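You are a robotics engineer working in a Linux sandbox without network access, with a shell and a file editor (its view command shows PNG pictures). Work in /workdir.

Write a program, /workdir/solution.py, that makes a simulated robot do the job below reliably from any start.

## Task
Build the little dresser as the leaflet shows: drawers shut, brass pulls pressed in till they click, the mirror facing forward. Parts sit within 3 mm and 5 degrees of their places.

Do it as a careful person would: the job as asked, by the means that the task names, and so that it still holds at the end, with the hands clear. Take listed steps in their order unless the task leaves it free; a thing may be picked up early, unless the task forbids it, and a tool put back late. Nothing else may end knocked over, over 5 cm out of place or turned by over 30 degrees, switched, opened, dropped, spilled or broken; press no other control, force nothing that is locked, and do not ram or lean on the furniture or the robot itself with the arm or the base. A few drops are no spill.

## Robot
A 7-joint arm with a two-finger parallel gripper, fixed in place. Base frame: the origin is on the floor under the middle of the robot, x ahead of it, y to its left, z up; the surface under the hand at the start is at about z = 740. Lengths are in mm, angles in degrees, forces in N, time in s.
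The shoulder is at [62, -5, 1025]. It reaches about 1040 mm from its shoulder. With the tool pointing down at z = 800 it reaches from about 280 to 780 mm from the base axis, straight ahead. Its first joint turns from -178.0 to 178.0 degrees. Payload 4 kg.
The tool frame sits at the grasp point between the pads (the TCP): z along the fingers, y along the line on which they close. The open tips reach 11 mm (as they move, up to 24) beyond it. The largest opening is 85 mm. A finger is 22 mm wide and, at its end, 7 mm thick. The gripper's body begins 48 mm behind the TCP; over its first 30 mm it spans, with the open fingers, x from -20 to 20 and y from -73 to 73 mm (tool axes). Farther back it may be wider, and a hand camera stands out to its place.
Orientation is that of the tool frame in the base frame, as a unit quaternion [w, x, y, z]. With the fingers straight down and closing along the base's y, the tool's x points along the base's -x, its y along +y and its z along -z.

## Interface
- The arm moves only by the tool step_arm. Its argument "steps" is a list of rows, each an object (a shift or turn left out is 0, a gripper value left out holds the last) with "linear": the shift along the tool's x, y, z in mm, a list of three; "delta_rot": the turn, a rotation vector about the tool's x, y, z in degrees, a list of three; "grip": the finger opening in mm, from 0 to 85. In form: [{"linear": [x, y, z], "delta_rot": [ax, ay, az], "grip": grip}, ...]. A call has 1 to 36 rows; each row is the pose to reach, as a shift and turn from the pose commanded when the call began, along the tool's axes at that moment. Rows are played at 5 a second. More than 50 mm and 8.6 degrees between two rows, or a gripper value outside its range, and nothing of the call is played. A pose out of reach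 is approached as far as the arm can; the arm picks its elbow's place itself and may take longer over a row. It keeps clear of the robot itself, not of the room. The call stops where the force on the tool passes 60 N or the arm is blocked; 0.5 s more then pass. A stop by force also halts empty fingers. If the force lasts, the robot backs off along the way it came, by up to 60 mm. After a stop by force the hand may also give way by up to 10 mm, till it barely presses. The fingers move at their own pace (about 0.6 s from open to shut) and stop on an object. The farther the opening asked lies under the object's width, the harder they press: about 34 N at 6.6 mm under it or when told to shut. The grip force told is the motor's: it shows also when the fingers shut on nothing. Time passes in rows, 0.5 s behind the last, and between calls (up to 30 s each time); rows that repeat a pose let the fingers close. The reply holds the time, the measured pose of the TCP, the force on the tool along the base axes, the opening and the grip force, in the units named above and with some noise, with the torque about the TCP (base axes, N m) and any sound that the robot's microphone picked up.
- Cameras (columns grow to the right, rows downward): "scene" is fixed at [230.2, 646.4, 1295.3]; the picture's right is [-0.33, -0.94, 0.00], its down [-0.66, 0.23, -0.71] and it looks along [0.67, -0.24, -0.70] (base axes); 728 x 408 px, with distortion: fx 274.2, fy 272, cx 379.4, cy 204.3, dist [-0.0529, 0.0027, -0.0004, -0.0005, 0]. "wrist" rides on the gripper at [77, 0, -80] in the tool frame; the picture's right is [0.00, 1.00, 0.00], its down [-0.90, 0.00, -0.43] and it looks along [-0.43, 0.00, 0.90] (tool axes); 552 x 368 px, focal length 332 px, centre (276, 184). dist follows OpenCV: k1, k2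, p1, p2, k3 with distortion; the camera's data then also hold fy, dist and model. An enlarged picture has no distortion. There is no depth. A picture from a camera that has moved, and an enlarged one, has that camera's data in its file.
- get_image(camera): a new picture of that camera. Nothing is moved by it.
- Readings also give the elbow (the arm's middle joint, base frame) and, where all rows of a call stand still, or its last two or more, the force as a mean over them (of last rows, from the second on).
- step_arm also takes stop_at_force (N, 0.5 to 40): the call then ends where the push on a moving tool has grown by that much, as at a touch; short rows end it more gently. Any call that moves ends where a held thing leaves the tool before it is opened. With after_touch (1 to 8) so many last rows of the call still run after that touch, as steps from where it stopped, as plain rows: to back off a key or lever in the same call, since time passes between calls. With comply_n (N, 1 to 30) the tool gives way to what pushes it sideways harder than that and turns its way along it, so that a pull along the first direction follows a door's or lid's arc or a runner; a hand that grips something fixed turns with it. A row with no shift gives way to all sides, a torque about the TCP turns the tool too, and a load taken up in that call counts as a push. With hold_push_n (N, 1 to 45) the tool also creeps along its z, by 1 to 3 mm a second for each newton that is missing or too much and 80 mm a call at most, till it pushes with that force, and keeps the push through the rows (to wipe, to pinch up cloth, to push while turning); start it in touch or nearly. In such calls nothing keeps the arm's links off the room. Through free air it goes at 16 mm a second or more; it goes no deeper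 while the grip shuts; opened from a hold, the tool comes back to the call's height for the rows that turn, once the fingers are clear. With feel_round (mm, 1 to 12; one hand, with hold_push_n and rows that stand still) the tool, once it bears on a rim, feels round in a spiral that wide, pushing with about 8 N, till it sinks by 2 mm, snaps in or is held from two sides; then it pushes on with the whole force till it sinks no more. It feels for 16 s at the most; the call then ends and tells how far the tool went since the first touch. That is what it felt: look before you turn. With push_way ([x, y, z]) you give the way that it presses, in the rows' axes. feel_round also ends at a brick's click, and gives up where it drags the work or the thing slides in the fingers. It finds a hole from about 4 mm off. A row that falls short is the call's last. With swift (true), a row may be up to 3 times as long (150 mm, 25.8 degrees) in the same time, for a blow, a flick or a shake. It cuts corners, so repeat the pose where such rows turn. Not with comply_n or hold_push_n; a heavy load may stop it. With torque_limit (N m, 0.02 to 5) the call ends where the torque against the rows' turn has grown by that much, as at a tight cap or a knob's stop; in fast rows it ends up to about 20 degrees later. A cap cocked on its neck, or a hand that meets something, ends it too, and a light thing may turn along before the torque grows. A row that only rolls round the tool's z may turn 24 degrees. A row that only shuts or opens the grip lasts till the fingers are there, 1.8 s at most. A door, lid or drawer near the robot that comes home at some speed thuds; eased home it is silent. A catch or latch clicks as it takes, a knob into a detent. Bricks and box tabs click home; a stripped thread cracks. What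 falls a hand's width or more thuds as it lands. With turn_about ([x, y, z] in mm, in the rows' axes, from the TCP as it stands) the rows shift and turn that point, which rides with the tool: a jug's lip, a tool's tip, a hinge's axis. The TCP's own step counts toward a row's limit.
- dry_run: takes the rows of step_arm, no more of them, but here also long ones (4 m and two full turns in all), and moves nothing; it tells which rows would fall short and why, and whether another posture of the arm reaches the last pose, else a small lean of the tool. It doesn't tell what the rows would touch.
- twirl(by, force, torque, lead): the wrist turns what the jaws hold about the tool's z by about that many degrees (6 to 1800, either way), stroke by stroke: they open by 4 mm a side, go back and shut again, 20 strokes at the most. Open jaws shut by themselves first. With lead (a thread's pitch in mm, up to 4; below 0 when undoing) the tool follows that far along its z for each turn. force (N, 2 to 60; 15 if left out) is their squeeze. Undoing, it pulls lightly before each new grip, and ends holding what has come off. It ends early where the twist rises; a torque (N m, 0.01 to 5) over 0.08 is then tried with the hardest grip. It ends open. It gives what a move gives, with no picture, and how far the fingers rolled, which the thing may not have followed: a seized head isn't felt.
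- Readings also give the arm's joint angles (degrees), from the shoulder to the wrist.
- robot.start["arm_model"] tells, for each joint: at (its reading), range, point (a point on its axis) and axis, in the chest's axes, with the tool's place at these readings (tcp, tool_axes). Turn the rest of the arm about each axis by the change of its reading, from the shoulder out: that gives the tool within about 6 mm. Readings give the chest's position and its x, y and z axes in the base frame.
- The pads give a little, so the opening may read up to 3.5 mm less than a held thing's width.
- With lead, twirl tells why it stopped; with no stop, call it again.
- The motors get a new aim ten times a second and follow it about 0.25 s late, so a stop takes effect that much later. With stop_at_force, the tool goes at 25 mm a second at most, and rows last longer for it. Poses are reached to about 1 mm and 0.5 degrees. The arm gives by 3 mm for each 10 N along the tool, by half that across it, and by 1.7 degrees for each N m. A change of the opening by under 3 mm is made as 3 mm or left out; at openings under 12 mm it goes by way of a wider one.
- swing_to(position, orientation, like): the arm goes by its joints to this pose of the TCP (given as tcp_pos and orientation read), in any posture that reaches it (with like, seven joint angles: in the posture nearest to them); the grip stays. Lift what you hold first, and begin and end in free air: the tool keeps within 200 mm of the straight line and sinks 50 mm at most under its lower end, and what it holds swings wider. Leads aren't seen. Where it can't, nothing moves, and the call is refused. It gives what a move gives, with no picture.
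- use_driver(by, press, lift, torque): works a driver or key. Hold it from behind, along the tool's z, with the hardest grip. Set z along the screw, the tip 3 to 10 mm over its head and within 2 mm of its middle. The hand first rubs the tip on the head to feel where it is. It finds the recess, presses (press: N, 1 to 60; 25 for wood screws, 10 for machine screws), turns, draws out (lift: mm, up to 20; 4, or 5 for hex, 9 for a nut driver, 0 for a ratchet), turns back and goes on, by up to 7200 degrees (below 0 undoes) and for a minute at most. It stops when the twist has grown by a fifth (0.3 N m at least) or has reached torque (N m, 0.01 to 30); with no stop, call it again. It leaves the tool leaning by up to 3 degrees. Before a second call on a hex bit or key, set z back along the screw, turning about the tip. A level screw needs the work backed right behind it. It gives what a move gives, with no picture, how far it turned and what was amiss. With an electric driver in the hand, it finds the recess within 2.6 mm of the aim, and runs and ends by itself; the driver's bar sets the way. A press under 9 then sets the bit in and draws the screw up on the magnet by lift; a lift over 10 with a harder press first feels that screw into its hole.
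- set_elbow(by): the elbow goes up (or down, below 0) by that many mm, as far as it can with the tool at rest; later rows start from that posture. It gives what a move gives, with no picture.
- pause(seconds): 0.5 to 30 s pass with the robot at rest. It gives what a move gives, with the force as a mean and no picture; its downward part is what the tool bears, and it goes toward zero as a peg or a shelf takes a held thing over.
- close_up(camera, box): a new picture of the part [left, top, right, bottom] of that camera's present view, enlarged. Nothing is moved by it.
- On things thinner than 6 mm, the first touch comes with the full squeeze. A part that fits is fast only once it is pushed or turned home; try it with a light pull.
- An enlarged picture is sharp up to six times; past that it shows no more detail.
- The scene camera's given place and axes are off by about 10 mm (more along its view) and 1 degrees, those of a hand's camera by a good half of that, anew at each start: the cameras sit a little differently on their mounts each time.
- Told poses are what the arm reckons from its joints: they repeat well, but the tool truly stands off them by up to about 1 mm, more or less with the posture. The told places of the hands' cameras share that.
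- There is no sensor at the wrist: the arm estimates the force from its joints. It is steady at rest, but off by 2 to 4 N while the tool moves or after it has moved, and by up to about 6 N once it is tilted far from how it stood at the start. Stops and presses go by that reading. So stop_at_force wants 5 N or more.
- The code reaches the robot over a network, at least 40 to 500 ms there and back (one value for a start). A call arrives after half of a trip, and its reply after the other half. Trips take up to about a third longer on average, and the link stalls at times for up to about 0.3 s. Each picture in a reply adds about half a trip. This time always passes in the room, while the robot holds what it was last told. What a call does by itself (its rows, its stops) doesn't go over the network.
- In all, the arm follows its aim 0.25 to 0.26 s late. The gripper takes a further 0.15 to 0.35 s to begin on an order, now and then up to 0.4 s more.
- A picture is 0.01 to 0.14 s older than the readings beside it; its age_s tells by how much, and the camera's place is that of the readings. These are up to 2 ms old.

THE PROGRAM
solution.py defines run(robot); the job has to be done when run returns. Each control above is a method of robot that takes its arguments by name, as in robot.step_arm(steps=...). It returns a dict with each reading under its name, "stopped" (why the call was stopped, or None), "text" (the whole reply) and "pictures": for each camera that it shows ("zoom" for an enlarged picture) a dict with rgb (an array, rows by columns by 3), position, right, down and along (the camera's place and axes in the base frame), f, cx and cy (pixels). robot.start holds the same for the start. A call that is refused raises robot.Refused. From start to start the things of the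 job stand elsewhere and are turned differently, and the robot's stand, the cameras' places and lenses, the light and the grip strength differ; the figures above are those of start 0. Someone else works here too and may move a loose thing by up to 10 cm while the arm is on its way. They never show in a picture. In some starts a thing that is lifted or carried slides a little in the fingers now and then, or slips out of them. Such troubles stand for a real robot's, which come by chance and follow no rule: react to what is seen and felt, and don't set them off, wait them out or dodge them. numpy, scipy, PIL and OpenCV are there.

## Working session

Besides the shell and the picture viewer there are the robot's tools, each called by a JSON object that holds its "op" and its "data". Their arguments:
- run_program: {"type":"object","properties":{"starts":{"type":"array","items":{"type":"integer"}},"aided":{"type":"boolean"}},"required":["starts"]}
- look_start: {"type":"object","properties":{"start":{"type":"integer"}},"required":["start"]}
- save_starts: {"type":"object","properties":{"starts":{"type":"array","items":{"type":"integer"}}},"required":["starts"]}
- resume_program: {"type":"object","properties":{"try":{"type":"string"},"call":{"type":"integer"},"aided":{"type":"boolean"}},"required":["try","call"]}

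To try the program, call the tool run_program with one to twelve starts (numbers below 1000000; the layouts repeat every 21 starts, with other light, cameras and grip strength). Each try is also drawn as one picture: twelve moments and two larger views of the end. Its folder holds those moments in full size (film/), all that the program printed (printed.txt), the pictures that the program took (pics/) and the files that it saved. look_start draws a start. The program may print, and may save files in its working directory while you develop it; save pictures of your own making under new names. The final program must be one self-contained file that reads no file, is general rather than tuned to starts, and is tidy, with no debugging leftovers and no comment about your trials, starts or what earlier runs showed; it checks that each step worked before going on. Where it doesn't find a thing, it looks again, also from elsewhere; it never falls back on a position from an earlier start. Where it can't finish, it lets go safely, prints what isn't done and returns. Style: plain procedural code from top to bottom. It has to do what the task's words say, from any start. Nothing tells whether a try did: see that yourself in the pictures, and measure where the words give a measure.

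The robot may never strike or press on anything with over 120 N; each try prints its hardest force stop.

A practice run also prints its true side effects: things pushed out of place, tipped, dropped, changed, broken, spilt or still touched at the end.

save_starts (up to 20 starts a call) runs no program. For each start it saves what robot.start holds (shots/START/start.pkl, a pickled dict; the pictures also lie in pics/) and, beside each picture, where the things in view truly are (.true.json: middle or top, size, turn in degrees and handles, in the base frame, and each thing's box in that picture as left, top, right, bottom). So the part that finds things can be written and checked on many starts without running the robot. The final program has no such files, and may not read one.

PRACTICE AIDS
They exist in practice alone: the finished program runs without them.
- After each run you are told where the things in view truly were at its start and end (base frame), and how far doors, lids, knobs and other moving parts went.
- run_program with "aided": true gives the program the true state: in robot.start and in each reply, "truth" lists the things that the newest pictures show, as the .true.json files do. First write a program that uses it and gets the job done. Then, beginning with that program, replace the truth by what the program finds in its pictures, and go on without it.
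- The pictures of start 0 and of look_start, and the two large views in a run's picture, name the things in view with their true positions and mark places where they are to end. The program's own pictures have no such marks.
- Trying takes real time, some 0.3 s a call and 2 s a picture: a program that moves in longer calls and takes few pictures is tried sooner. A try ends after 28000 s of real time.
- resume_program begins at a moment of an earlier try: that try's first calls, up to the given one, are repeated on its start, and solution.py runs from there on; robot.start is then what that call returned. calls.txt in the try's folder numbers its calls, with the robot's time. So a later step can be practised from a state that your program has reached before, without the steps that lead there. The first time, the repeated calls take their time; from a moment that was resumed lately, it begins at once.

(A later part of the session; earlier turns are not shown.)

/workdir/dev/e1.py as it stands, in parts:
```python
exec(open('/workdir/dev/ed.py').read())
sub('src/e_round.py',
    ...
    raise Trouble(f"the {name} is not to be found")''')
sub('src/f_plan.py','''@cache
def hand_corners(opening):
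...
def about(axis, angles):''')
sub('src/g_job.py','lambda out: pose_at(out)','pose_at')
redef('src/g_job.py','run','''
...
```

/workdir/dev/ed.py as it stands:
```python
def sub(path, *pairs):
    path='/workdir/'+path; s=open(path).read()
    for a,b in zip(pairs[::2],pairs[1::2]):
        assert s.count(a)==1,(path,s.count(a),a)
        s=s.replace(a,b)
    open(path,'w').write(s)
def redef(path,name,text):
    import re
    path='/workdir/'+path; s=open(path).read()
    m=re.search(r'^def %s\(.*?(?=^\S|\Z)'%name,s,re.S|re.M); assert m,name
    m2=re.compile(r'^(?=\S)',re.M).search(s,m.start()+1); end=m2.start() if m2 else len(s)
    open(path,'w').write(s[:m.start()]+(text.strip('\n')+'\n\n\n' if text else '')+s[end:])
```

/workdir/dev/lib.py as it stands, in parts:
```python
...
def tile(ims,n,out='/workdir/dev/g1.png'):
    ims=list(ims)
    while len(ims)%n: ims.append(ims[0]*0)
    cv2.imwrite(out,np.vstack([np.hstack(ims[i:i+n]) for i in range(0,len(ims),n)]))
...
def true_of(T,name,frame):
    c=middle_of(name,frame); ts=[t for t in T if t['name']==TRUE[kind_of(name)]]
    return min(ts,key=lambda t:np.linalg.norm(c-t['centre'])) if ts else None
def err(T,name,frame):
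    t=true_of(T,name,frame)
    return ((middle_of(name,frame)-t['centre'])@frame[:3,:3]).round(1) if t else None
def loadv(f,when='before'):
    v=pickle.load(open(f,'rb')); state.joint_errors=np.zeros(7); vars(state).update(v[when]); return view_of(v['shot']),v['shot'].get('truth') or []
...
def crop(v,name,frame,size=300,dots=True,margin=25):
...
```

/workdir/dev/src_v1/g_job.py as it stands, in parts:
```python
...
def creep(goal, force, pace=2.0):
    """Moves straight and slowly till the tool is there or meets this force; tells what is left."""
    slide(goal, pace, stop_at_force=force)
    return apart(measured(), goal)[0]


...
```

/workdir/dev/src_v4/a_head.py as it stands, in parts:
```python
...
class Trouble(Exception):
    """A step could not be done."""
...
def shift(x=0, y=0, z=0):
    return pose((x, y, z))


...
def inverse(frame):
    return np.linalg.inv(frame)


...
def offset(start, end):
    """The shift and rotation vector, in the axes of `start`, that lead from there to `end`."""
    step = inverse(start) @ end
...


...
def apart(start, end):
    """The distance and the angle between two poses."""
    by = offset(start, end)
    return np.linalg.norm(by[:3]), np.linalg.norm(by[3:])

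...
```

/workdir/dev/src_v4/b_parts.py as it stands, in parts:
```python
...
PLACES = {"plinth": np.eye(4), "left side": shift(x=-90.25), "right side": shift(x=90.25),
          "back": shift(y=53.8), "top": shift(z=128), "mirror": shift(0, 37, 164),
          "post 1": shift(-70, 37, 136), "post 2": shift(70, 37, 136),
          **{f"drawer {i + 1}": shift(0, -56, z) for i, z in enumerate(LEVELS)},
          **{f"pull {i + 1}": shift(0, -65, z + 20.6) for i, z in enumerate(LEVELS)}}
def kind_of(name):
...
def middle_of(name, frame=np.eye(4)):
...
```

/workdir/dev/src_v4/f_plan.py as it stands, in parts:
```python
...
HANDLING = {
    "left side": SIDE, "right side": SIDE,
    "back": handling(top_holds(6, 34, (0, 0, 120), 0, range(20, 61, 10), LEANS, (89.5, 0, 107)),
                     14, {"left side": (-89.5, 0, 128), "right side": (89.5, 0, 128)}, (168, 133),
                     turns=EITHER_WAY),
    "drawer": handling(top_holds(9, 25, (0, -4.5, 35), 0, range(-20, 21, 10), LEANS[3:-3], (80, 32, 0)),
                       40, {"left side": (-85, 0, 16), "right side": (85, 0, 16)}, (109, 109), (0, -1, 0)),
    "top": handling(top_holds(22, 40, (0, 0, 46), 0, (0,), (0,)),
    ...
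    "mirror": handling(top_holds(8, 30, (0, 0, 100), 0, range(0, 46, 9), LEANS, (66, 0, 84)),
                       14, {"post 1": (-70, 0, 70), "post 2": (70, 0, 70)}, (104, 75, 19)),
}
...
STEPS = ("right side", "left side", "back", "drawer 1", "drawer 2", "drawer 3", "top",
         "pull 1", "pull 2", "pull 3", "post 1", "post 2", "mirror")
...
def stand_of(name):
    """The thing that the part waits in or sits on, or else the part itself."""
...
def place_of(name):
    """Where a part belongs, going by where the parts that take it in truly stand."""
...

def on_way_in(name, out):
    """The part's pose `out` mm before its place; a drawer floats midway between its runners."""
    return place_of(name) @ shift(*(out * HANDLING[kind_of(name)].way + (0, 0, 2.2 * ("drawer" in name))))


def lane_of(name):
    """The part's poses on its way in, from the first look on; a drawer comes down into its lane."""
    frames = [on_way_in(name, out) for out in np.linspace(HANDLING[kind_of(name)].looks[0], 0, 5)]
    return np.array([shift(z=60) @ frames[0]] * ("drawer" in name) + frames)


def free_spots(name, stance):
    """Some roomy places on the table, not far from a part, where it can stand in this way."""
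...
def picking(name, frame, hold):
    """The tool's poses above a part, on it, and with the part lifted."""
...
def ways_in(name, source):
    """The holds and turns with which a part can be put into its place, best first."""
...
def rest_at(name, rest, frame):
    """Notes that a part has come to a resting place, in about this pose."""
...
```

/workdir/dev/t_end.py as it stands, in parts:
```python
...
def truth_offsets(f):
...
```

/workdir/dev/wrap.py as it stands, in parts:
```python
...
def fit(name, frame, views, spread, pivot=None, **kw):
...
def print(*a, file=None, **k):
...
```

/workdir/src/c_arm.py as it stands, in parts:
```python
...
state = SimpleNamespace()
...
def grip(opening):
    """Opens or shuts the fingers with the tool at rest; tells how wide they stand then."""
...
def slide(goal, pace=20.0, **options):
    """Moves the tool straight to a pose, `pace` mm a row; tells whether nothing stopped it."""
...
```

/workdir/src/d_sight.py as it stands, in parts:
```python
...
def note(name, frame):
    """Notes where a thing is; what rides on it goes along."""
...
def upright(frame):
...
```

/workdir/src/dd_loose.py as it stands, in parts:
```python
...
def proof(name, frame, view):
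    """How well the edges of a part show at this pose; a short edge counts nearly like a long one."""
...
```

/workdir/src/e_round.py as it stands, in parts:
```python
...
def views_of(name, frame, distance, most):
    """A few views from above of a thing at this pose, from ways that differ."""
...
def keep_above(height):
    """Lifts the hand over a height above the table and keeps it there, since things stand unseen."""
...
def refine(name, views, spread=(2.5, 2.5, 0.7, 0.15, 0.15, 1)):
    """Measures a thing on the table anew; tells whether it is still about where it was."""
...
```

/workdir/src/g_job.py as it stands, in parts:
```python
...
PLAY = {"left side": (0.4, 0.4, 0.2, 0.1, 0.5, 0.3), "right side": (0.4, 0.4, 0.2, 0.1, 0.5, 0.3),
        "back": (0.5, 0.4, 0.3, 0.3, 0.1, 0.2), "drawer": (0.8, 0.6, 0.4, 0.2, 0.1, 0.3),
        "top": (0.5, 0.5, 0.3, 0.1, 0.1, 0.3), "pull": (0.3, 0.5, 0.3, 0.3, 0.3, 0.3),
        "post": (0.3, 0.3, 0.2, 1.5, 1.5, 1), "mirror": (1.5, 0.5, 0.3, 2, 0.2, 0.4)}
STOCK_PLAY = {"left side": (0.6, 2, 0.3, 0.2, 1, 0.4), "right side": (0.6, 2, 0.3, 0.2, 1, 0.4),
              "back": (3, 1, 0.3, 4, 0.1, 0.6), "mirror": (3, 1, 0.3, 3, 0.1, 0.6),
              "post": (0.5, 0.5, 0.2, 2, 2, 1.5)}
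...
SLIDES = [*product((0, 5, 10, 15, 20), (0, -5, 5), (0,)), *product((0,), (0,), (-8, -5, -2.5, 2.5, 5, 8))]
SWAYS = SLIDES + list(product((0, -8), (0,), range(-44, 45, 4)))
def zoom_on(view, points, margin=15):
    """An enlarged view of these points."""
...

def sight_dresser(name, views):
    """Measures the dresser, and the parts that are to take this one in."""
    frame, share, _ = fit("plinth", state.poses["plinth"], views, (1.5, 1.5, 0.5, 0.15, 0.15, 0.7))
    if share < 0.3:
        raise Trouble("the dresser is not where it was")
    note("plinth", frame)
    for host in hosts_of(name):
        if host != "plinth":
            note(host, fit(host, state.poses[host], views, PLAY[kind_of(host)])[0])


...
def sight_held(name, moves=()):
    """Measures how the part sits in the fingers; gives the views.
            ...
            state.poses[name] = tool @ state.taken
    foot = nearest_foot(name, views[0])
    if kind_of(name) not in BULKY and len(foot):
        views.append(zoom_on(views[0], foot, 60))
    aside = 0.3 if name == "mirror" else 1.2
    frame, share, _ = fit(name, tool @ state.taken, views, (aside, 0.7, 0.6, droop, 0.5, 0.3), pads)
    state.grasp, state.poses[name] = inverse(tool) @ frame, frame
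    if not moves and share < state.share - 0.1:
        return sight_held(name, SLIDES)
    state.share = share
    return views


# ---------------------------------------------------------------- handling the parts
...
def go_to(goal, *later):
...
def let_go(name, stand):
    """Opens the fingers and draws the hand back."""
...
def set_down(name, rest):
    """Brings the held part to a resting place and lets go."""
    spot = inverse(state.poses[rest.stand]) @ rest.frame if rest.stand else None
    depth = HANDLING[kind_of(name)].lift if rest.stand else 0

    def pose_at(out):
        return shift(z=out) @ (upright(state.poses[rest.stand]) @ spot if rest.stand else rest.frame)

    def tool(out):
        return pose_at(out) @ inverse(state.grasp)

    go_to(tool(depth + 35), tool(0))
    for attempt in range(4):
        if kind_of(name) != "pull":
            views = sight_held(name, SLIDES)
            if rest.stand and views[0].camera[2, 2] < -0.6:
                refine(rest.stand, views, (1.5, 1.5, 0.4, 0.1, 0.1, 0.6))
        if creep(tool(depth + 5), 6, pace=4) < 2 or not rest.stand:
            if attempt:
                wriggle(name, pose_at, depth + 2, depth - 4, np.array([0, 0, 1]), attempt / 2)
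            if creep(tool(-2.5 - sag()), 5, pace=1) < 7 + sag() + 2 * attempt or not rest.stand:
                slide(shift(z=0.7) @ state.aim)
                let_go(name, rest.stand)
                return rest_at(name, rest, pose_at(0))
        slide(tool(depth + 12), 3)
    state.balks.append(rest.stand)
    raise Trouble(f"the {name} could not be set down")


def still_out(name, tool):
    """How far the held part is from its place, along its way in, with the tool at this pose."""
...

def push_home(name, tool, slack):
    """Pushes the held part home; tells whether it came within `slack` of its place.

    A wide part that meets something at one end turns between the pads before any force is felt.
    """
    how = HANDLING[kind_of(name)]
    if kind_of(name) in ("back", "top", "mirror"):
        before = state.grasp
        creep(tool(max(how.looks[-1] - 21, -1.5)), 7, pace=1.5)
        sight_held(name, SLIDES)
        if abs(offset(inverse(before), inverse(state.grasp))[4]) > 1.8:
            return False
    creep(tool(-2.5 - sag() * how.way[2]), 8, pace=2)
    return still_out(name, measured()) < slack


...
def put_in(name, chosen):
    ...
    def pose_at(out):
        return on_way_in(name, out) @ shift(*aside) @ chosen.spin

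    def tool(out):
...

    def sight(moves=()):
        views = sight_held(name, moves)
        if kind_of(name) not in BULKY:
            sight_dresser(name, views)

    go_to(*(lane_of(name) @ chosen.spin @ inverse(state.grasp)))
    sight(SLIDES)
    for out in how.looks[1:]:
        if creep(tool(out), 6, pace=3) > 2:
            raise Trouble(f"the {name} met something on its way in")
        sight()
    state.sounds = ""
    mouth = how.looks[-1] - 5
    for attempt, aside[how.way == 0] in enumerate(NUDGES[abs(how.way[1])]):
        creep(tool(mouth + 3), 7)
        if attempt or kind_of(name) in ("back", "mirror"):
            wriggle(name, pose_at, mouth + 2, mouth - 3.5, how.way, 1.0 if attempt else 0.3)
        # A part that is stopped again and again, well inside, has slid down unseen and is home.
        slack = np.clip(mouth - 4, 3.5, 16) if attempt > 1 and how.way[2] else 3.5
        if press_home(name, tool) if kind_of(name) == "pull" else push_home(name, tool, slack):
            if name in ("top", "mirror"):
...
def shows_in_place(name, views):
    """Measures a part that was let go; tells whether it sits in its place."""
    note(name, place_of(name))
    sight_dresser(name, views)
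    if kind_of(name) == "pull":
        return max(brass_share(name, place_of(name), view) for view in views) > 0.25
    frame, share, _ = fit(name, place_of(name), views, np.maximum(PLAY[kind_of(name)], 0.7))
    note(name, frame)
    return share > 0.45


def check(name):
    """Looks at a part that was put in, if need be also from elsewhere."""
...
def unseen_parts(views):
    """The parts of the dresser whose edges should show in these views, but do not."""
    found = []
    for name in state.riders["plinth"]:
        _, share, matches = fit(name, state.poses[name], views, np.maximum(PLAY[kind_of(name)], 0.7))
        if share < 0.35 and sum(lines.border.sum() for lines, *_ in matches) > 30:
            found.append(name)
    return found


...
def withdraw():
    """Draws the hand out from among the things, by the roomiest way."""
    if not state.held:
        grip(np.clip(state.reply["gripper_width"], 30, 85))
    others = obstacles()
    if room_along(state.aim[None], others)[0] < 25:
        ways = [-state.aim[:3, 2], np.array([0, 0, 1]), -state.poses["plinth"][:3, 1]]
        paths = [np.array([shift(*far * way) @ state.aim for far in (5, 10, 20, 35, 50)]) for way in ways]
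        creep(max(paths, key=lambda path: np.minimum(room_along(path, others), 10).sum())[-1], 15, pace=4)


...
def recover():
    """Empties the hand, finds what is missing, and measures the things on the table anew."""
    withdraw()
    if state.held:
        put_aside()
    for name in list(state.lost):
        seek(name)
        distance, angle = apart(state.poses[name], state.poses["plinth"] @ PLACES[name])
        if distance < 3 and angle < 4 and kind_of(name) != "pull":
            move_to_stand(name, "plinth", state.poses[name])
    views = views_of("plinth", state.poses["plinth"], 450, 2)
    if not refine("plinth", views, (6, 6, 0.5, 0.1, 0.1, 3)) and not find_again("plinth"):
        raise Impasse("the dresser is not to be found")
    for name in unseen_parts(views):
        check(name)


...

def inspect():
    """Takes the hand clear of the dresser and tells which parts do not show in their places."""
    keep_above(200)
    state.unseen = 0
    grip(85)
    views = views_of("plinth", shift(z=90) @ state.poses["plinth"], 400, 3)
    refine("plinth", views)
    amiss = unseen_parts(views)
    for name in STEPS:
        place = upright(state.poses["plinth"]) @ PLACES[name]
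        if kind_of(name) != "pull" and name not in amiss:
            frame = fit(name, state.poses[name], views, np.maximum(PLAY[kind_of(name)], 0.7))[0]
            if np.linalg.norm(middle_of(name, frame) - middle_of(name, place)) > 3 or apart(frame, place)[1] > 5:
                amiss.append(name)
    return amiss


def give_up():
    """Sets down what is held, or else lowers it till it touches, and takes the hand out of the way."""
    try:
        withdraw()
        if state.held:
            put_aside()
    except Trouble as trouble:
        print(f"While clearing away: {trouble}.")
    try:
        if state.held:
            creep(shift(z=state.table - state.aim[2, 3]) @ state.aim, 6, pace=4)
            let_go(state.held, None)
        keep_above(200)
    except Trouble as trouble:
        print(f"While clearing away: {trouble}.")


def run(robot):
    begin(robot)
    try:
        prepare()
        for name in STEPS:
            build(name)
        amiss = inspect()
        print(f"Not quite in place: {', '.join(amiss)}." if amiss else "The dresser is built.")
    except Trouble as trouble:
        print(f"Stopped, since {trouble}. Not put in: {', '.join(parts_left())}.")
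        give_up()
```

```bash
cd /workdir; for f in runs/026_*/trace.txt runs/027_*/trace.txt runs/030_*/trace.txt; do echo -n "${f:14:3} "; grep -E "^-- plan.* mirror" $f | tail -1 | sed 's/.*tool//' | cut -c1-42 | tr '\n' ' '; grep -E "mirror (_stock|t_held|_place)" $f | tail -6 | sed 's/.* mirror \(......\).* e \([-0-9.]*\) .*/\1 \2/' | tr '\n' ' '; echo; done
```

```text
117  [ -9.   0. 100.   0. 180.   0.]  0s _stock 0.9 t_held -0.4 t_held -1.0 t_held -0.9 t_held -0.5 _place 1.2 
118  [-18.   0. 100.   0. 170.   0.]  0s _stock 1.0 
119  [  0.   0. 100.   0. 175.   0.]  0s _stock 0.9 t_held 0.7 t_held 1.4 t_held 0.4 t_held 0.7 _place 0.3 
114 
115 
116  [-18.   0. 100.   0. 170.   0.]  0s _stock -2.0 t_held -1.6 t_held -0.9 t_held -0.7 t_held -1.8 _place -0.4 
120  [-18.   0. 100.   0. 165.   0.]  0s _stock 0.2 
121 
122  [-27.   0. 100.   0. 160.   0.]  0s _stock 5.6 t_held -0.3 t_held -0.2 t_held -0.5 t_held -0.0 _place -0.2 
123  [ -9.   0. 100.   0. 170.   0.]  0s _stock -0.1 t_held 1.1 t_held -0.2 t_held 0.8 t_held 0.4 _place 0.6 
124 
134  [  9.   0. 100. 180.   0.   0.]  0s _stock 0.4 t_held 0.6 t_held 1.1 t_held -0.1 t_held 0.6 _place 0.3 
135  [  9.   0. 100. 180.   0.   0.]  1s _stock 0.4 t_held 0.5 t_held 0.3 t_held 0.3 t_held -0.4 _place 1.3 
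136  [-18.   0. 100.   0. 175.   0.]  0s _stock 1.6 t_held 0.5 t_held 0.3 t_held -0.1 t_held 0.8 _place 2.2 
137 
138  [  9.   0. 100. 180.   0.   0.]  0s _stock -1.3 t_held -1.1 t_held -1.7 t_held -1.5 t_held -0.6 _place -1.4 
139  [-18.   0. 100.   0. 170.   0.]  0s _stock 0.6 t_held 0.5 t_held 1.1 t_held 0.6 t_held 1.3 _place 1.8 
140  [  0.   0. 100.   0. 175.   0.]  0s t_held 1.6 t_held 2.2 t_held -3.0 t_held 1.9 t_held 2.3 _place 2.4 
141  [-18.   0. 100.   0. 165.   0.]  0s t_held 0.9 t_held 0.6 t_held -0.9 t_held -1.3 t_held -0.7 _place 0.6 
142  [  9.   0. 100. 180.   0.   0.]  0s _stock 0.9 t_held 0.2 t_held -0.5 t_held 0.5 t_held -1.0 _place -0.5 
143 
144  [ -9.   0. 100.   0. 170.   0.]  1s _stock 0.6 t_held 0.8 t_held 1.5 t_held 0.8 t_held 1.1 _place 0.8 
145  [-27.   0. 100.   0. 160.   0.]  1s _stock 11.6 t_held 6.3 t_held 6.6 t_held 6.9 t_held 1.2 _place 3.2 
```

```bash
cd /workdir; cat dev/t_end.py; ls runs/030_start140 | grep -v "^v_\|^c_"; python3 dev/t_end.py 030 2>&1 | tail -30
```

```text
exec(open('/workdir/dev/lib.py').read())
# offsets of the parts from their places (plinth frame), from the truth in the last views, and my own estimates
def truth_offsets(f):
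    v=pickle.load(open(f,'rb')); T=v['shot'].get('truth') or []; P=v['after']['poses']['plinth']
    pl=[t for t in T if t['name']=='dresser plinth']
    if not pl: return {}
    pl=pl[0]; yaw=bearing(P[:3,0]); F=shift(*pl['centre'][:2],762)@turn(z=yaw)
    out={}
    for n in STEPS:
        t=true_of(T,n,F@PLACES[n])
        if t:
            d=(t['centre']-middle_of(n,F@PLACES[n]))@F[:3,:3]
            if np.linalg.norm(d)<12: out[n]=d
    return out
if __name__=='__main__':
  for run in sys.argv[1:]:
    print(run)
    fs=sorted(glob.glob(f'{run}/v_*check.pkl'))
    for f in fs[6:]:
        o=truth_offsets(f); print('  ',f.split('/')[-1][7:13],*(f'{n[:2]}{n[-1]}{np.round(o[n][:2],1)}' for n in ('right side','left side','top','post 1','post 2','mirror') if n in o))
calls.txt
film
film.png
pics
prep.pkl
printed.txt
solution.py
trace.txt
030
```

```bash
cd /workdir; cat > dev/t_end2.py <<'EOF'
import sys; argv=sys.argv[1:]; sys.argv=sys.argv[:1]
exec(open('/workdir/dev/t_end.py').read())
for run in sorted(sum([glob.glob(f'runs/{a}_*') for a in argv],[])):
    o={}
    for f in sorted(glob.glob(f'{run}/v_*mirror*.pkl'))[-4:]: o.update(truth_offsets(f))
    if 'mirror' in o:
        w=max(o,key=lambda n:np.linalg.norm(o[n]))
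        print(run[-3:],*(f'{n[:2]}{n[-1]}{np.round(o[n],1)}' for n in ('top','post 1','post 2','mirror','drawer 3','pull 3') if n in o),'| worst',w,np.linalg.norm(o[w]).round(1))
EOF
python3 dev/t_end2.py 026 027 030
```

```text
117 top[0.5 1.9 0. ] po1[0.  1.9 0. ] po2[-0.3  2.2  0. ] mir[-1.3  1.3  0. ] dr3[0.1 0.8 0. ] pu3[-0.3  0.3  0.4] | worst post 2 2.2
119 top[0.3 1.  0. ] po1[0.5 1.4 0. ] po2[0.3 1.1 0. ] mir[-1.2  1.3  0. ] dr3[-0.6  0.8  0. ] pu3[-1.1  0.   0.4] | worst mirror 1.7
116 top[0.3 1.  0. ] po1[0.1 0.  0. ] po2[0.1 1.4 0. ] mir[-0.5  0.4  0. ] dr3[-1.3  0.   0. ] pu3[-0.4 -0.2  0.4] | worst post 2 1.4
122 top[0.9 0.4 0. ] po1[0.9 0.7 0. ] po2[0.1 0.7 0. ] mir[1.4 1.1 0. ] dr3[-0.9  0.1  0. ] pu3[-0.7  0.2  0.4] | worst mirror 1.8
123 top[-0.2  1.   0. ] po1[0.3 0.7 0. ] po2[0.9 1.4 0. ] mir[0.1 1.5 0. ] dr3[ 0.4 -0.   0. ] pu3[0.5 0.3 0.4] | worst post 2 1.7
134 top[-0.1  2.   0. ] po1[0.6 2.  0. ] po2[0.9 1.2 0. ] mir[0.8 1.1 0. ] dr3[-0.5 -0.   0. ] pu3[-1.  -0.2  0.4] | worst post 1 2.1
135 top[0.3 1.  0. ] po1[-0.3  1.3  0. ] po2[0.6 0.4 0. ] mir[0.  0.4 0. ] dr3[-0.5 -0.2  0. ] pu3[-0.4 -0.4  0.4] | worst post 1 1.3
136 top[-0.8  0.6  0. ] po1[-1.1  1.   0. ] po2[-0.4  0.1  0. ] mir[-2.2  1.1  0. ] dr3[-0.6  0.4  0. ] pu3[-0.6 -0.2  0.4] | worst mirror 2.5
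138 top[0.2 1.  0. ] po1[0.6 0.4 0. ] po2[0.3 1.4 0. ] mir[1.4 0.6 0. ] dr3[-0.  -0.2  0. ] pu3[-0.3 -0.7  0.4] | worst mirror 1.5
139 top[-0.6  0.8  0. ] po1[-1.2  0.6  0. ] po2[0.  0.9 0. ] mir[-1.6  1.2  0. ] dr3[-0.8 -0.2  0. ] pu3[-0.5 -0.   0.4] | worst mirror 2.0
140 top[-0.6  1.3  0. ] po1[-0.6  1.4  0. ] po2[1.4 2.1 0. ] mir[-2.3  1.6  0. ] dr3[0.4 0.5 0. ] pu3[0.4 0.6 0.4] | worst mirror 2.8
141 top[-0.4  0.9  0. ] po1[-0.2  0.9  0. ] po2[-0.5  1.3  0. ] mir[0.9 0.6 0. ] dr3[-1.8  0.6  0. ] pu3[-1.9  0.5  0.4] | worst pull 1 2.2
142 top[-0.4  0.9  0. ] po1[0.2 0.9 0. ] po2[-0.7  1.2  0. ] mir[-0.4  1.5  0. ] dr3[0.7 0.5 0. ] pu3[ 1.1 -0.   0.4] | worst mirror 1.5
144 top[-0.2  1.   0. ] po1[-0.7  0.4  0. ] po2[-0.2  1.4  0. ] mir[-2.   1.2  0. ] dr3[1.4 0.1 0. ] pu3[1.6 0.4 0.4] | worst mirror 2.3
145 top[0.3 0.9 0. ] po1[-5.7 -8.2  5. ] po2[1.4 0.7 0. ] mir[-2.4  0.1 -9. ] dr3[-0.3 -0.5  0. ] pu3[-0.8 -0.9  0.4] | worst post 1 11.1
```

```bash
cd /workdir; cat > dev/t5.py <<'EOF'
import sys; argv=sys.argv[1:]; sys.argv=sys.argv[:1]
exec(open('/workdir/dev/t_end.py').read())
ims=[]
for run in sorted(sum([glob.glob(f'runs/{a}_*') for a in argv],[])):
    fs=sorted(glob.glob(f'{run}/v_*mirror_views_from.pkl'))[-3:]
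    if not fs: continue
    o={}
    for f in fs: o.update(truth_offsets(f))
    if 'mirror' not in o: continue
    views=[loadv(f)[0] for f in fs]
    res=[]
    for vs in [views]+[[v] for v in views]:
        loadv(fs[-1]); 
        pl=fit('plinth',state.poses['plinth'],vs,(2.5,2.5,.7,.15,.15,1))[0]; note('plinth',pl)
        fr=fit('mirror',state.poses['mirror'],vs,(2,1,.7,2,.7,.7))[0]
        res.append((middle_of('mirror',fr)-middle_of('mirror',upright(pl)@PLACES['mirror']))@pl[:3,:3])
    print(run[-3:],'true',o['mirror'][:2].round(1),'est',*[r[:2].round(1) for r in res],'dirs',*[(v.camera[:3,2]@pl[:3,:3]).round(1) for v in views])
    if run[-3:] in('140','136'): ims+=[crop(v,'mirror',fr,450) for v in views]
tile(ims,3)
EOF
export OMP_NUM_THREADS=1; python3 dev/t5.py 026 027 030
```

```text
117 true [-1.3  1.3] est [-1.8  0.5] [-1.5  1.3] [-2.   1.5] [-1.7  1. ] dirs [ 0.1 -0.  -1. ] [ 0.2  0.4 -0.9] [ 0.1 -0.5 -0.9]
119 true [-1.2  1.3] est [-0.7  1.8] [-0.6  2.1] [-1.2  1.7] [-0.9  1.1] dirs [ 0.1 -0.  -1. ] [ 0.2  0.4 -0.9] [ 0.1 -0.5 -0.9]
116 true [-0.5  0.4] est [0.7 1.3] [0.4 0.4] [0.7 0.7] [0.7 1.9] dirs [-0.1  0.  -1. ] [-0.1 -0.5 -0.9] [-0.2  0.4 -0.9]
122 true [1.4 1.1] est [1.4 1.2] [1.7 1.4] [2.2 0.7] [0.5 1.1] dirs [-0.  -0.1 -1. ] [ 0.5  0.1 -0.9] [-0.4  0.2 -0.9]
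123 true [0.1 1.5] est [ 1.  -0.4] [ 0.8 -0.5] [ 0.1 -0.9] [0.7 0.3] dirs [-0.   0.1 -1. ] [-0.5 -0.1 -0.9] [ 0.3  0.3 -0.9]
134 true [0.8 1.1] est [1.3 0.8] [0.9 0.4] [1.4 0.5] [0.6 1.5] dirs [-0.1 -0.  -1. ] [-0.1 -0.5 -0.9] [-0.2  0.4 -0.9]
135 true [0.  0.4] est [-0.1 -0.8] [ 0.4 -0.7] [-0.7  0.1] [ 0.7 -0.5] dirs [ 0.   0.1 -1. ] [-0.4  0.3 -0.9] [ 0.5  0.  -0.9]
136 true [-2.2  1.1] est [-1.5  0.4] [-1.8  0.6] [-2.   2.4] [-0. -0.] dirs [ 0.1  0.  -1. ] [-0.   0.5 -0.9] [ 0.3 -0.4 -0.9]
138 true [1.4 0.6] est [1.1 1.4] [1.1 1.3] [1.8 0.8] [1.7 1.9] dirs [-0.1 -0.  -1. ] [-0.2 -0.4 -0.9] [-0.2  0.4 -0.9]
139 true [-1.6  1.2] est [-0.8  1.2] [-1.1  1.3] [-1.1  1.4] [-1.   1.6] dirs [-0.1  0.  -1. ] [ 0.1 -0.5 -0.9] [ 0.2  0.4 -0.9]
140 true [-2.3  1.6] est [-1.8  0.8] [-1.9  1.7] [-2.1  1.6] [-2.4  0.3] dirs [ 0.1 -0.  -1. ] [ 0.2  0.4 -0.9] [ 0.1 -0.5 -0.9]
141 true [0.9 0.6] est [2.6 0.5] [2.6 0.7] [2.2 0.5] [2.7 0.4] dirs [ 0.   0.1 -1. ] [-0.4  0.2 -0.9] [ 0.5  0.1 -0.9]
142 true [-0.4  1.5] est [0.2 0.7] [-0.   0.8] [0.6 0.7] [-1.2  0.1] dirs [ 0.  -0.1 -1. ] [ 0.5  0.  -0.9] [-0.3 -0.3 -0.9]
144 true [-2.   1.2] est [-1.7  1. ] [-1.4  1. ] [-2.   0.4] [-1.3  1.6] dirs [-0.   0.1 -1. ] [-0.5 -0.1 -0.9] [ 0.3  0.3 -0.9]
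145 true [-2.4  0.1] est [-0.9 -2.3] [-0.7 -1.9] [ 1.8 -0.2] [ 1.6 -4.7] dirs [-0.1  0.1 -1. ] [-0.5 -0.1 -0.9] [ 0.3  0.4 -0.9]
```

View /workdir/dev/g1.png

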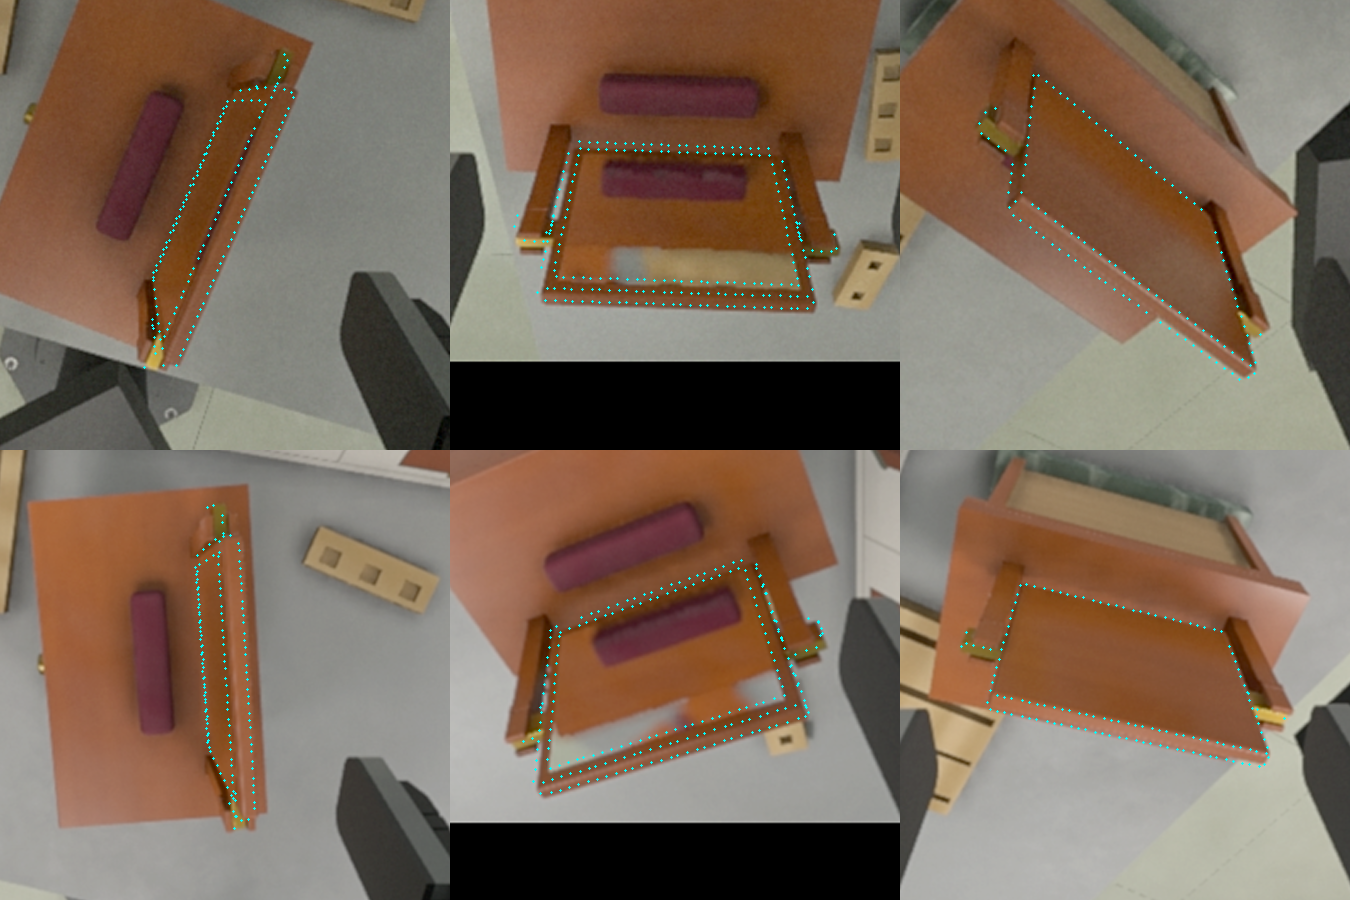

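```bash
cd /workdir; cat > dev/t6.py <<'EOF'
exec(open('/workdir/dev/lib.py').read())
import os
fs=sorted(glob.glob('runs/02[67]_*/v_*_sight_stock.pkl')+glob.glob('runs/030_*/v_*_sight_stock.pkl'))
for f in fs[int(sys.argv[1])::2]:
    b=os.path.basename(f); name={'mirror':'mirror','back':'back'}.get(b.split('_')[2])
    if not name: continue
    z=glob.glob(os.path.dirname(f)+f'/v_{int(b[2:6])+1:04d}_*zoom_on.pkl')
    if not z: continue
    v0,T=loadv(f); v1,_=loadv(z[0]); views=[v0,v1]
    if stand_of(name)!='rack' or state.stances[name][2,2]<.99: continue
    out=[]
    for dx in (0,-8,8,-16,16):
        fr,share,_=fit(name,state.poses[name]@shift(x=dx),views,STOCK_PLAY[name])
        out.append((sum(proof(name,fr,v) for v in views),share,err(T,name,fr)[0]))
    print(f.split('/')[1][-3:],b[2:6],name,' | '.join('%.1f %.2f e%.1f'%o for o in out),flush=True)
EOF
export OMP_NUM_THREADS=1; python3 dev/t6.py 0 > dev/o0.txt & python3 dev/t6.py 1 > dev/o1.txt; wait; cat dev/o0.txt dev/o1.txt | sort -k3,3 -k1,1
```

```text
114 0054 back 17.2 0.96 e0.0 | 11.2 0.90 e-7.0 | 11.2 0.92 e9.1 | 7.1 0.71 e-16.3 | 8.7 0.87 e11.5
115 0054 back 17.0 0.98 e0.8 | 13.3 0.96 e-6.0 | 12.9 0.94 e6.3 | 7.4 0.82 e-13.7 | 7.3 0.75 e16.0
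116 0057 back 15.4 0.97 e-2.1 | 13.1 0.95 e-9.1 | 10.8 0.91 e4.3 | 10.3 0.91 e-12.9 | 5.9 0.71 e13.8
117 0119 back 16.2 0.93 e0.8 | 11.7 0.89 e-6.9 | 11.6 0.92 e7.3 | 7.5 0.81 e-13.6 | 7.4 0.84 e11.5
118 0160 back 10.8 0.96 e0.0 | 11.7 0.95 e-5.0 | 11.5 0.93 e5.5 | 5.5 0.88 e-12.1 | 6.0 0.73 e14.0
119 0133 back 15.2 0.95 e-0.2 | 2.8 0.64 e-7.9 | 10.7 0.92 e8.6 | 2.1 0.63 e-12.5 | 9.1 0.90 e12.2
120 0126 back 17.6 0.97 e-0.0 | 17.9 0.97 e-0.1 | 12.2 0.93 e5.1 | 8.4 0.87 e-15.1 | 7.5 0.87 e13.4
122 0133 back 14.8 0.95 e-0.6 | 10.6 0.93 e-9.3 | 6.9 0.86 e8.9 | 4.4 0.81 e-16.3 | 6.4 0.83 e11.2
122 0171 back 17.2 0.96 e-0.5 | 14.7 0.95 e-9.7 | 14.8 0.92 e8.7 | 13.2 0.93 e-13.8 | 14.8 0.91 e16.1
123 0123 back 14.5 0.98 e-0.6 | 12.7 0.96 e-9.4 | 12.0 0.95 e4.0 | 5.5 0.85 e-14.0 | 6.6 0.76 e11.7
124 0131 back 15.4 0.95 e0.7 | 14.6 0.94 e-7.1 | 11.8 0.93 e7.9 | 13.5 0.91 e-14.4 | 9.1 0.88 e18.0
134 0121 back 15.4 0.92 e0.6 | 11.4 0.88 e-5.4 | 8.9 0.86 e9.3 | 6.2 0.75 e-15.4 | 1.3 0.73 e16.3
135 0124 back 15.2 0.90 e0.3 | 8.5 0.83 e-7.0 | 9.5 0.87 e8.9 | 6.2 0.78 e-12.6 | -1.8 0.54 e17.7
136 0126 back 15.0 0.96 e0.3 | 11.9 0.94 e-5.4 | 9.5 0.91 e7.8 | 5.1 0.78 e-14.0 | 6.1 0.80 e12.7
138 0123 back -0.4 0.53 e-0.5 | -2.8 0.39 e-9.9 | 3.4 0.65 e8.1 | -1.3 0.53 e-17.7 | 2.4 0.63 e11.9
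139 0125 back 14.6 0.93 e-0.2 | 12.0 0.90 e-6.8 | 11.5 0.89 e6.4 | 7.3 0.88 e-13.8 | 6.5 0.77 e16.6
140 0165 back 14.0 0.96 e-0.5 | 11.3 0.94 e-8.5 | 8.4 0.90 e6.5 | 4.7 0.79 e-14.0 | 3.9 0.76 e13.6
141 0133 back 17.2 0.96 e-0.6 | 14.0 0.95 e-6.1 | 12.2 0.92 e4.6 | 8.9 0.88 e-14.3 | 8.9 0.86 e12.1
142 0122 back 14.3 0.90 e1.0 | 12.9 0.89 e-5.8 | 2.8 0.62 e9.8 | 7.9 0.82 e-16.4 | 1.3 0.59 e14.8
144 0130 back 16.5 0.97 e-2.1 | 16.6 0.96 e-8.3 | 12.8 0.94 e5.8 | 8.4 0.90 e-13.6 | 9.0 0.88 e14.3
145 0131 back 14.8 0.96 e-0.2 | 12.8 0.95 e-9.2 | 11.3 0.94 e5.7 | 5.8 0.77 e-14.8 | 5.8 0.74 e15.4
116 0392 mirror 19.3 0.93 e-2.0 | 13.6 0.89 e-5.2 | 15.6 0.90 e8.1 | 12.9 0.85 e-13.4 | 7.3 0.83 e15.4
117 0635 mirror 17.4 0.93 e0.9 | 11.2 0.88 e-6.9 | 12.4 0.90 e7.4 | 9.2 0.84 e-16.0 | 12.8 0.85 e12.4
118 0638 mirror 16.9 0.94 e1.0 | 21.4 0.90 e-0.9 | 13.4 0.89 e9.7 | 11.8 0.84 e-11.4 | 12.2 0.86 e13.7
119 1241 mirror 18.6 0.93 e0.9 | 16.1 0.93 e-5.2 | 13.4 0.89 e5.4 | 11.4 0.88 e-12.6 | 6.9 0.83 e12.0
120 0467 mirror 29.0 0.93 e0.2 | 18.0 0.89 e-4.4 | 15.6 0.90 e6.7 | 8.7 0.81 e-14.1 | 13.7 0.87 e15.5
122 0583 mirror 18.5 0.85 e-0.3 | 8.7 0.80 e-4.2 | 8.7 0.85 e9.2 | 3.7 0.68 e-15.0 | 13.1 0.82 e15.7
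122 0679 mirror 8.5 0.87 e5.6 | 11.4 0.83 e-1.0 | 10.1 0.83 e13.3 | -1.1 0.73 e-9.0 | 5.2 0.82 e19.3
123 0577 mirror 19.0 0.94 e-0.1 | 13.6 0.89 e-8.9 | 21.2 0.91 e6.3 | 9.9 0.88 e-15.7 | 14.1 0.84 e16.4
134 0603 mirror 19.4 0.94 e0.4 | 13.1 0.88 e-5.2 | 10.5 0.87 e7.4 | 9.5 0.84 e-12.1 | 9.3 0.83 e15.1
135 0533 mirror 12.9 0.86 e0.4 | 7.8 0.82 e-5.8 | 6.6 0.82 e6.9 | 2.3 0.79 e-12.1 | 5.0 0.78 e15.8
136 0513 mirror 18.8 0.93 e1.6 | 13.1 0.91 e-3.5 | 17.0 0.91 e8.8 | 8.4 0.86 e-17.8 | 11.7 0.87 e16.9
138 0476 mirror 14.2 0.92 e-1.3 | 11.5 0.89 e-4.7 | 9.2 0.89 e4.4 | 6.0 0.81 e-14.8 | 6.1 0.81 e13.1
139 0427 mirror 21.7 0.92 e0.6 | 12.1 0.90 e-6.5 | 11.6 0.88 e8.8 | 9.3 0.87 e-12.2 | 10.1 0.84 e14.9
140 0536 mirror 14.0 0.90 e0.3 | 10.5 0.87 e-6.5 | 15.2 0.91 e5.7 | 2.4 0.84 e-10.6 | 4.7 0.83 e17.6
141 0456 mirror 24.2 0.92 e-0.3 | 13.6 0.89 e-4.8 | 10.5 0.86 e6.7 | 3.7 0.83 e-15.2 | 6.1 0.81 e15.0
142 0484 mirror 18.1 0.92 e0.9 | 11.8 0.87 e-4.9 | 7.9 0.87 e6.7 | 2.3 0.79 e-13.2 | 7.7 0.85 e16.1
144 0537 mirror 19.4 0.93 e0.6 | 12.9 0.91 e-8.2 | 12.5 0.88 e8.7 | 10.0 0.87 e-12.3 | 4.5 0.79 e14.7
145 0487 mirror 14.6 0.89 e1.1 | 11.4 0.89 e-0.7 | 12.7 0.90 e7.9 | 7.0 0.82 e-15.1 | 5.6 0.83 e14.4
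145 0594 mirror 8.2 0.87 e11.6 | 11.1 0.90 e6.2 | 5.7 0.84 e16.4 | 21.2 0.89 e1.2 | 3.8 0.80 e18.2
```

```bash
cd /workdir; cat > dev/e_.py <<'EOF'
exec(open('/workdir/dev/ed.py').read())
sub('src/f_plan.py',
'(109, 109), (0, -1, 0))','(169, 109), (0, -1, 0))',
'(104, 75, 19))','(104, 76, 62, 19))')
redef('src/f_plan.py','on_way_in','''
def on_way_in(name, out):
    """The part's pose `out` mm before its place.

    A drawer comes down into its lane, and then floats midway between its runners.
    """
    how = HANDLING[kind_of(name)]
    if kind_of(name) == "drawer":
        return place_of(name) @ shift(0, -min(out, how.looks[-1]), 2.2 + max(out - how.looks[-1], 0))
    return place_of(name) @ shift(*out * how.way)
''')
redef('src/f_plan.py','lane_of','''
def lane_of(name):
    """The part's poses on its way in, from the first look on."""
    first, *_, last = HANDLING[kind_of(name)].looks
    outs = [first, *np.linspace(last, 0, 5)] if kind_of(name) == "drawer" else np.linspace(first, 0, 5)
    return np.array([on_way_in(name, out) for out in outs])
''')
sub('src/g_job.py',
'''        return sight_held(name, SLIDES)
    state.share = share
''','''        return sight_held(name, SLIDES)
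    if moves == SLIDES and share < 0.62:
        return sight_held(name, SWAYS)
    state.share = share
''',
'''                let_go(name, rest.stand)
                return rest_at(name, rest, pose_at(0))
''','''                let_go(name, rest.stand)
                rest_at(name, rest, pose_at(0))
                return sight_racked(name) if rest.stand == "rack" else None
''',
'''def sight_dresser(name, views):''','''def sight_racked(name):
    """Measures how far along its slot a panel stands, which does not show well from one end."""
    views = views_of(name, state.poses[name], 320, 2)
    refine("rack", views)
    frame, share, _ = fit(name, state.poses[name], views, (5, 5, 1, 2, 2, 1),
                          shift(*middle_of(name, state.poses[name])))
    if share > 0.5:
        note(name, frame)


def sight_dresser(name, views):''',
'''def push_home(name, tool, slack):
    """Pushes the held part home; tells whether it came within `slack` of its place.

    A wide part that meets something at one end turns between the pads before any force is felt.
    """
    how = HANDLING[kind_of(name)]
    if kind_of(name) in ("back", "top", "mirror"):
        before = state.grasp
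        creep(tool(max(how.looks[-1] - 21, -1.5)), 7, pace=1.5)
        sight_held(name, SLIDES)
        if abs(offset(inverse(before), inverse(state.grasp))[4]) > 1.8:
            return False
''','''def swung(before):
    """Whether the held part has turned between the pads since it sat in this grasp.

    A wide part that meets something at one end does so before any force is felt.
    """
    return abs(offset(inverse(before), inverse(state.grasp))[4]) > 1.8


def push_home(name, tool, slack):
    """Pushes the held part home; tells whether it came within `slack` of its place."""
    how = HANDLING[kind_of(name)]
    if kind_of(name) in ("back", "top", "mirror"):
        before = state.grasp
        creep(tool(max(how.looks[-1] - 21, -1.5)), 7, pace=1.5)
        sight_held(name, SLIDES)
        if swung(before):
            return False
''',
'''    for out in how.looks[1:]:
        if creep(tool(out), 6, pace=3) > 2:
            raise Trouble(f"the {name} met something on its way in")
        sight()
    state.sounds = ""
''','''    for here, there in zip(how.looks, how.looks[1:]):
        for aside[0] in (aside[0], 0, 2, -2, 3.5, -3.5):
            creep(tool(here), 6)
            start, before = state.aim, state.grasp
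            arrived = creep(tool(there), 6, pace=3) < 2
            sight(SLIDES * (name == "mirror"))
            if arrived and not swung(before):
                break
            slide(start, 3)
            sight(SLIDES)
        else:
            raise Trouble(f"the {name} met something on its way in")
    state.sounds = ""
''',
'''    if not state.held:
        grip(np.clip(state.reply["gripper_width"], 30, 85))
''','''    if state.held:
        sight_held(state.held, SLIDES)
    else:
        grip(np.clip(state.reply["gripper_width"], 30, 85))
''',
'''    return share > 0.45


def check''','''    return share > 0.55


def check''',
'if share < 0.35 and sum(','if share < 0.5 and sum(')
redef('src/g_job.py','inspect','''
def inspect():
    """Takes the hand clear of the dresser and measures how far each part is off its place.

    Gives shifts and turns; those of a part that does not show are infinite.
    """
    keep_above(200)
    state.unseen = 0
    grip(85)
    views = views_of("plinth", shift(z=90) @ state.poses["plinth"], 400, 3)
    refine("plinth", views)
    misses = {}
    for name in STEPS:
        if kind_of(name) != "pull":
            middle = shift(*middle_of(name))
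            note(name, fit(name, state.poses[name], views, np.maximum(PLAY[kind_of(name)], 0.7))[0])
            misses[name] = offset(upright(state.poses["plinth"]) @ PLACES[name] @ middle,
                                  state.poses[name] @ middle)
    return misses


def touch_up(name, by):
    """Takes hold of a part that sits in the dresser, and shifts it a little along the plinth's axes."""
    way = ways_in(name, name)[0]
    above, on, _ = picking(name, state.poses[name] @ way.spin, way.hold)
    grip(way.hold.opening)
    go_to(above, on)
    if creep(on, 7, pace=3) < 2.5 and abs(grip(0) - way.hold.width) < 3:
        creep(shift(*state.poses["plinth"][:3, :3] @ by) @ state.aim, 8, pace=0.5)
        grip(way.hold.opening)
    creep(above, 12, pace=5)


def finish():
    """Centres the mirror and shuts drawers that have come out; tells which parts are still amiss."""
    misses = inspect()
    for _ in range(2):
        touches = {name.replace("drawer", "pull"): (0, 0.5 - miss[1], 0)
                   for name, miss in misses.items() if kind_of(name) == "drawer" and miss[1] < -2}
        if abs(misses["mirror"][0]) > 1.3:
            touches["mirror"] = (-misses["mirror"][0], 0, 0.5)
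        for name, by in touches.items():
            touch_up(name, by)
        if touches:
            misses = inspect()
    return [name for name, miss in misses.items()
            if np.linalg.norm(miss[:3]) > 3 or np.linalg.norm(miss[3:]) > 5]
''')
sub('src/g_job.py','''        amiss = inspect()
''','''        amiss = finish()
''','''    """Takes the hand clear of the dresser and measures how far each part is off its place.

    Gives shifts and turns; those of a part that does not show are infinite.
    """''','''    """Takes the hand clear of the dresser and measures the parts' shifts and turns off their places."""''')
EOF
python3 dev/e_.py; sed -n '/^def finish/,$p' src/g_job.py
```

```text
def finish():
    """Centres the mirror and shuts drawers that have come out; tells which parts are still amiss."""
    misses = inspect()
    for _ in range(2):
        touches = {name.replace("drawer", "pull"): (0, 0.5 - miss[1], 0)
                   for name, miss in misses.items() if kind_of(name) == "drawer" and miss[1] < -2}
        if abs(misses["mirror"][0]) > 1.3:
            touches["mirror"] = (-misses["mirror"][0], 0, 0.5)
        for name, by in touches.items():
            touch_up(name, by)
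        if touches:
            misses = inspect()
    return [name for name, miss in misses.items()
            if np.linalg.norm(miss[:3]) > 3 or np.linalg.norm(miss[3:]) > 5]


def give_up():
    """Sets down what is held, or else lowers it till it touches, and takes the hand out of the way."""
    try:
        withdraw()
        if state.held:
            put_aside()
    except Trouble as trouble:
        print(f"While clearing away: {trouble}.")
    try:
        if state.held:
            creep(shift(z=state.table - state.aim[2, 3]) @ state.aim, 6, pace=4)
            let_go(state.held, None)
        keep_above(200)
    except Trouble as trouble:
        print(f"While clearing away: {trouble}.")


def run(robot):
    begin(robot)
    try:
        prepare()
        for name in STEPS:
            build(name)
        amiss = finish()
        print(f"Not quite in place: {', '.join(amiss)}." if amiss else "The dresser is built.")
    except Trouble as trouble:
        print(f"Stopped, since {trouble}. Not put in: {', '.join(parts_left())}.")
        give_up()
```

```bash
cd /workdir; cat > dev/t4.py <<'EOF'
exec(open('/workdir/dev/lib.py').read())
import os
fs=sorted(glob.glob('runs/02[67]_*/v_*mirror_sight_held.pkl')+glob.glob('runs/030_*/v_*mirror_sight_held.pkl'))
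for f in fs[int(sys.argv[1])::2]:
    if '145' in f.split('/')[1] and int(os.path.basename(f)[2:6])>504: continue
    v,T=loadv(f)
    def look(box=None):
        state.poses[state.held]=v.tool@state.grasp; return v
    out=still_out('mirror',v.tool)
    if not -5<out<110 or apart(v.tool@state.grasp,place_of('mirror'))[0]>120: continue
    t0=state.taken; g0=state.grasp
    sight_held('mirror',SLIDES); fr=state.poses['mirror']
    if t0 is not state.taken or swung(g0): print(f.split('/')[1][-3:],os.path.basename(f)[2:6],'out %.0f'%out,'share %.2f'%state.share,offset(g0,state.grasp).round(1),'e before',err(T,'mirror',v.tool@g0),'after',err(T,'mirror',fr),true_of(T,'mirror',fr)['tilt'],flush=True)
    else: print('ok',round(out))
EOF
export OMP_NUM_THREADS=1; python3 dev/t4.py 0 > dev/o0.txt & python3 dev/t4.py 1 > dev/o1.txt; wait; cat dev/o0.txt dev/o1.txt | sort | uniq -c
```

```text
Traceback (most recent call last):
  File "/workdir/dev/t4.py", line 12, in <module>
    sight_held('mirror',SLIDES); fr=state.poses['mirror']
    ~~~~~~~~~~^^^^^^^^^^^^^^^^^
  File "/workdir/src/g_job.py", line 109, in sight_held
    pads = tool @ state.hold.patch @ turn(y=bearing(-tool[2, 2::-2]))
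                  ^^^^^^^^^^^^^^^^
AttributeError: 'types.SimpleNamespace' object has no attribute 'patch'
Traceback (most recent call last):
  File "/workdir/dev/t4.py", line 12, in <module>
    sight_held('mirror',SLIDES); fr=state.poses['mirror']
    ~~~~~~~~~~^^^^^^^^^^^^^^^^^
  File "/workdir/src/g_job.py", line 109, in sight_held
    pads = tool @ state.hold.patch @ turn(y=bearing(-tool[2, 2::-2]))
                  ^^^^^^^^^^^^^^^^
AttributeError: 'types.SimpleNamespace' object has no attribute 'patch'
```

```bash
cd /workdir; sed -i "s/    v,T=loadv(f)$/    v,T=loadv(f); vars(state.hold).setdefault('patch',shift(z=8))/" dev/t4.py; export OMP_NUM_THREADS=1; python3 dev/t4.py 0 > dev/o0.txt & python3 dev/t4.py 1 > dev/o1.txt; wait; cat dev/o0.txt dev/o1.txt | sort | uniq -c
```

```text
      1 122 0689 out 104 share 0.96 [-5.3 -0.4 -0.7 -0.1  0.1  0.1] e before [ 4.9 -0.2 -0. ] after [-0.3 -0.5 -0.8] 0
      1 122 0692 out 75 share 0.96 [-0.9  0.7  0.2  0.6 -0.   0.2] e before [-0.6 -0.4 -0.7] after [-1.5 -0.2 -0.5] 0
      1 136 0524 out 104 share 0.90 [-1.5  0.8 -3.4  0.5  0.5  0. ] e before [ 1.7  0.3 -0.6] after [ 0.6  0.6 -4. ] 0
      1 138 0490 out 75 share 0.95 [-1.3 -1.  -7.1 -0.3  0.4  0.2] e before [-1.6  1.  -1.4] after [-2.5  0.4 -8.4] 1
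      1 140 0547 out 104 share 0.87 [  1.7   1.8 -18.6   0.3  -0.6   0.5] e before [ 0.7  0.2 -1.3] after [  1.7   1.6 -19.9] 0
      1 140 0559 out -2 share 0.79 [-15.6  -1.3   4.8  -0.6   9.   -0.3] e before [  2.2  -0.1 -19.5] after [ -3.1  -0.8 -16. ] 1
      1 140 0562 out 18 share 0.77 [ 8.4  0.3  4.4  0.2 -4.  -0.1] e before [ -2.5  -0.4 -16.6] after [  1.5  -0.3 -12.4] 1
      1 141 0480 out -0 share 0.94 [-3.7 -0.2 -0.5  0.   2.6 -0.2] e before [ 0.3  0.5 -2. ] after [-1.   0.2 -2.5] 0
      1 142 0507 out 1 share 0.95 [ 2.6 -0.6 -1.4 -0.3 -2.5  0.1] e before [-0.5 -0.5 -0.6] after [-0.2 -0.9 -2.1] 0
      1 145 0499 out 104 share 0.90 [-0.1 -0.5 -8.7 -0.4 -0.1  0.2] e before [ 1.1 -0.3 -1.1] after [ 0.8 -0.4 -9.8] 0
      1 145 0502 out 75 share 0.98 [-0.9  1.  -8.6  0.1  0.1  0.8] e before [ 1.4 -1.2 -1.6] after [  0.6  -0.4 -10.2] 1
      1 ok -1
      2 ok -2
      7 ok 0
      3 ok 1
     11 ok 104
      1 ok 18
     12 ok 19
      2 ok 20
      1 ok 74
     10 ok 75
      1 ok 76
```

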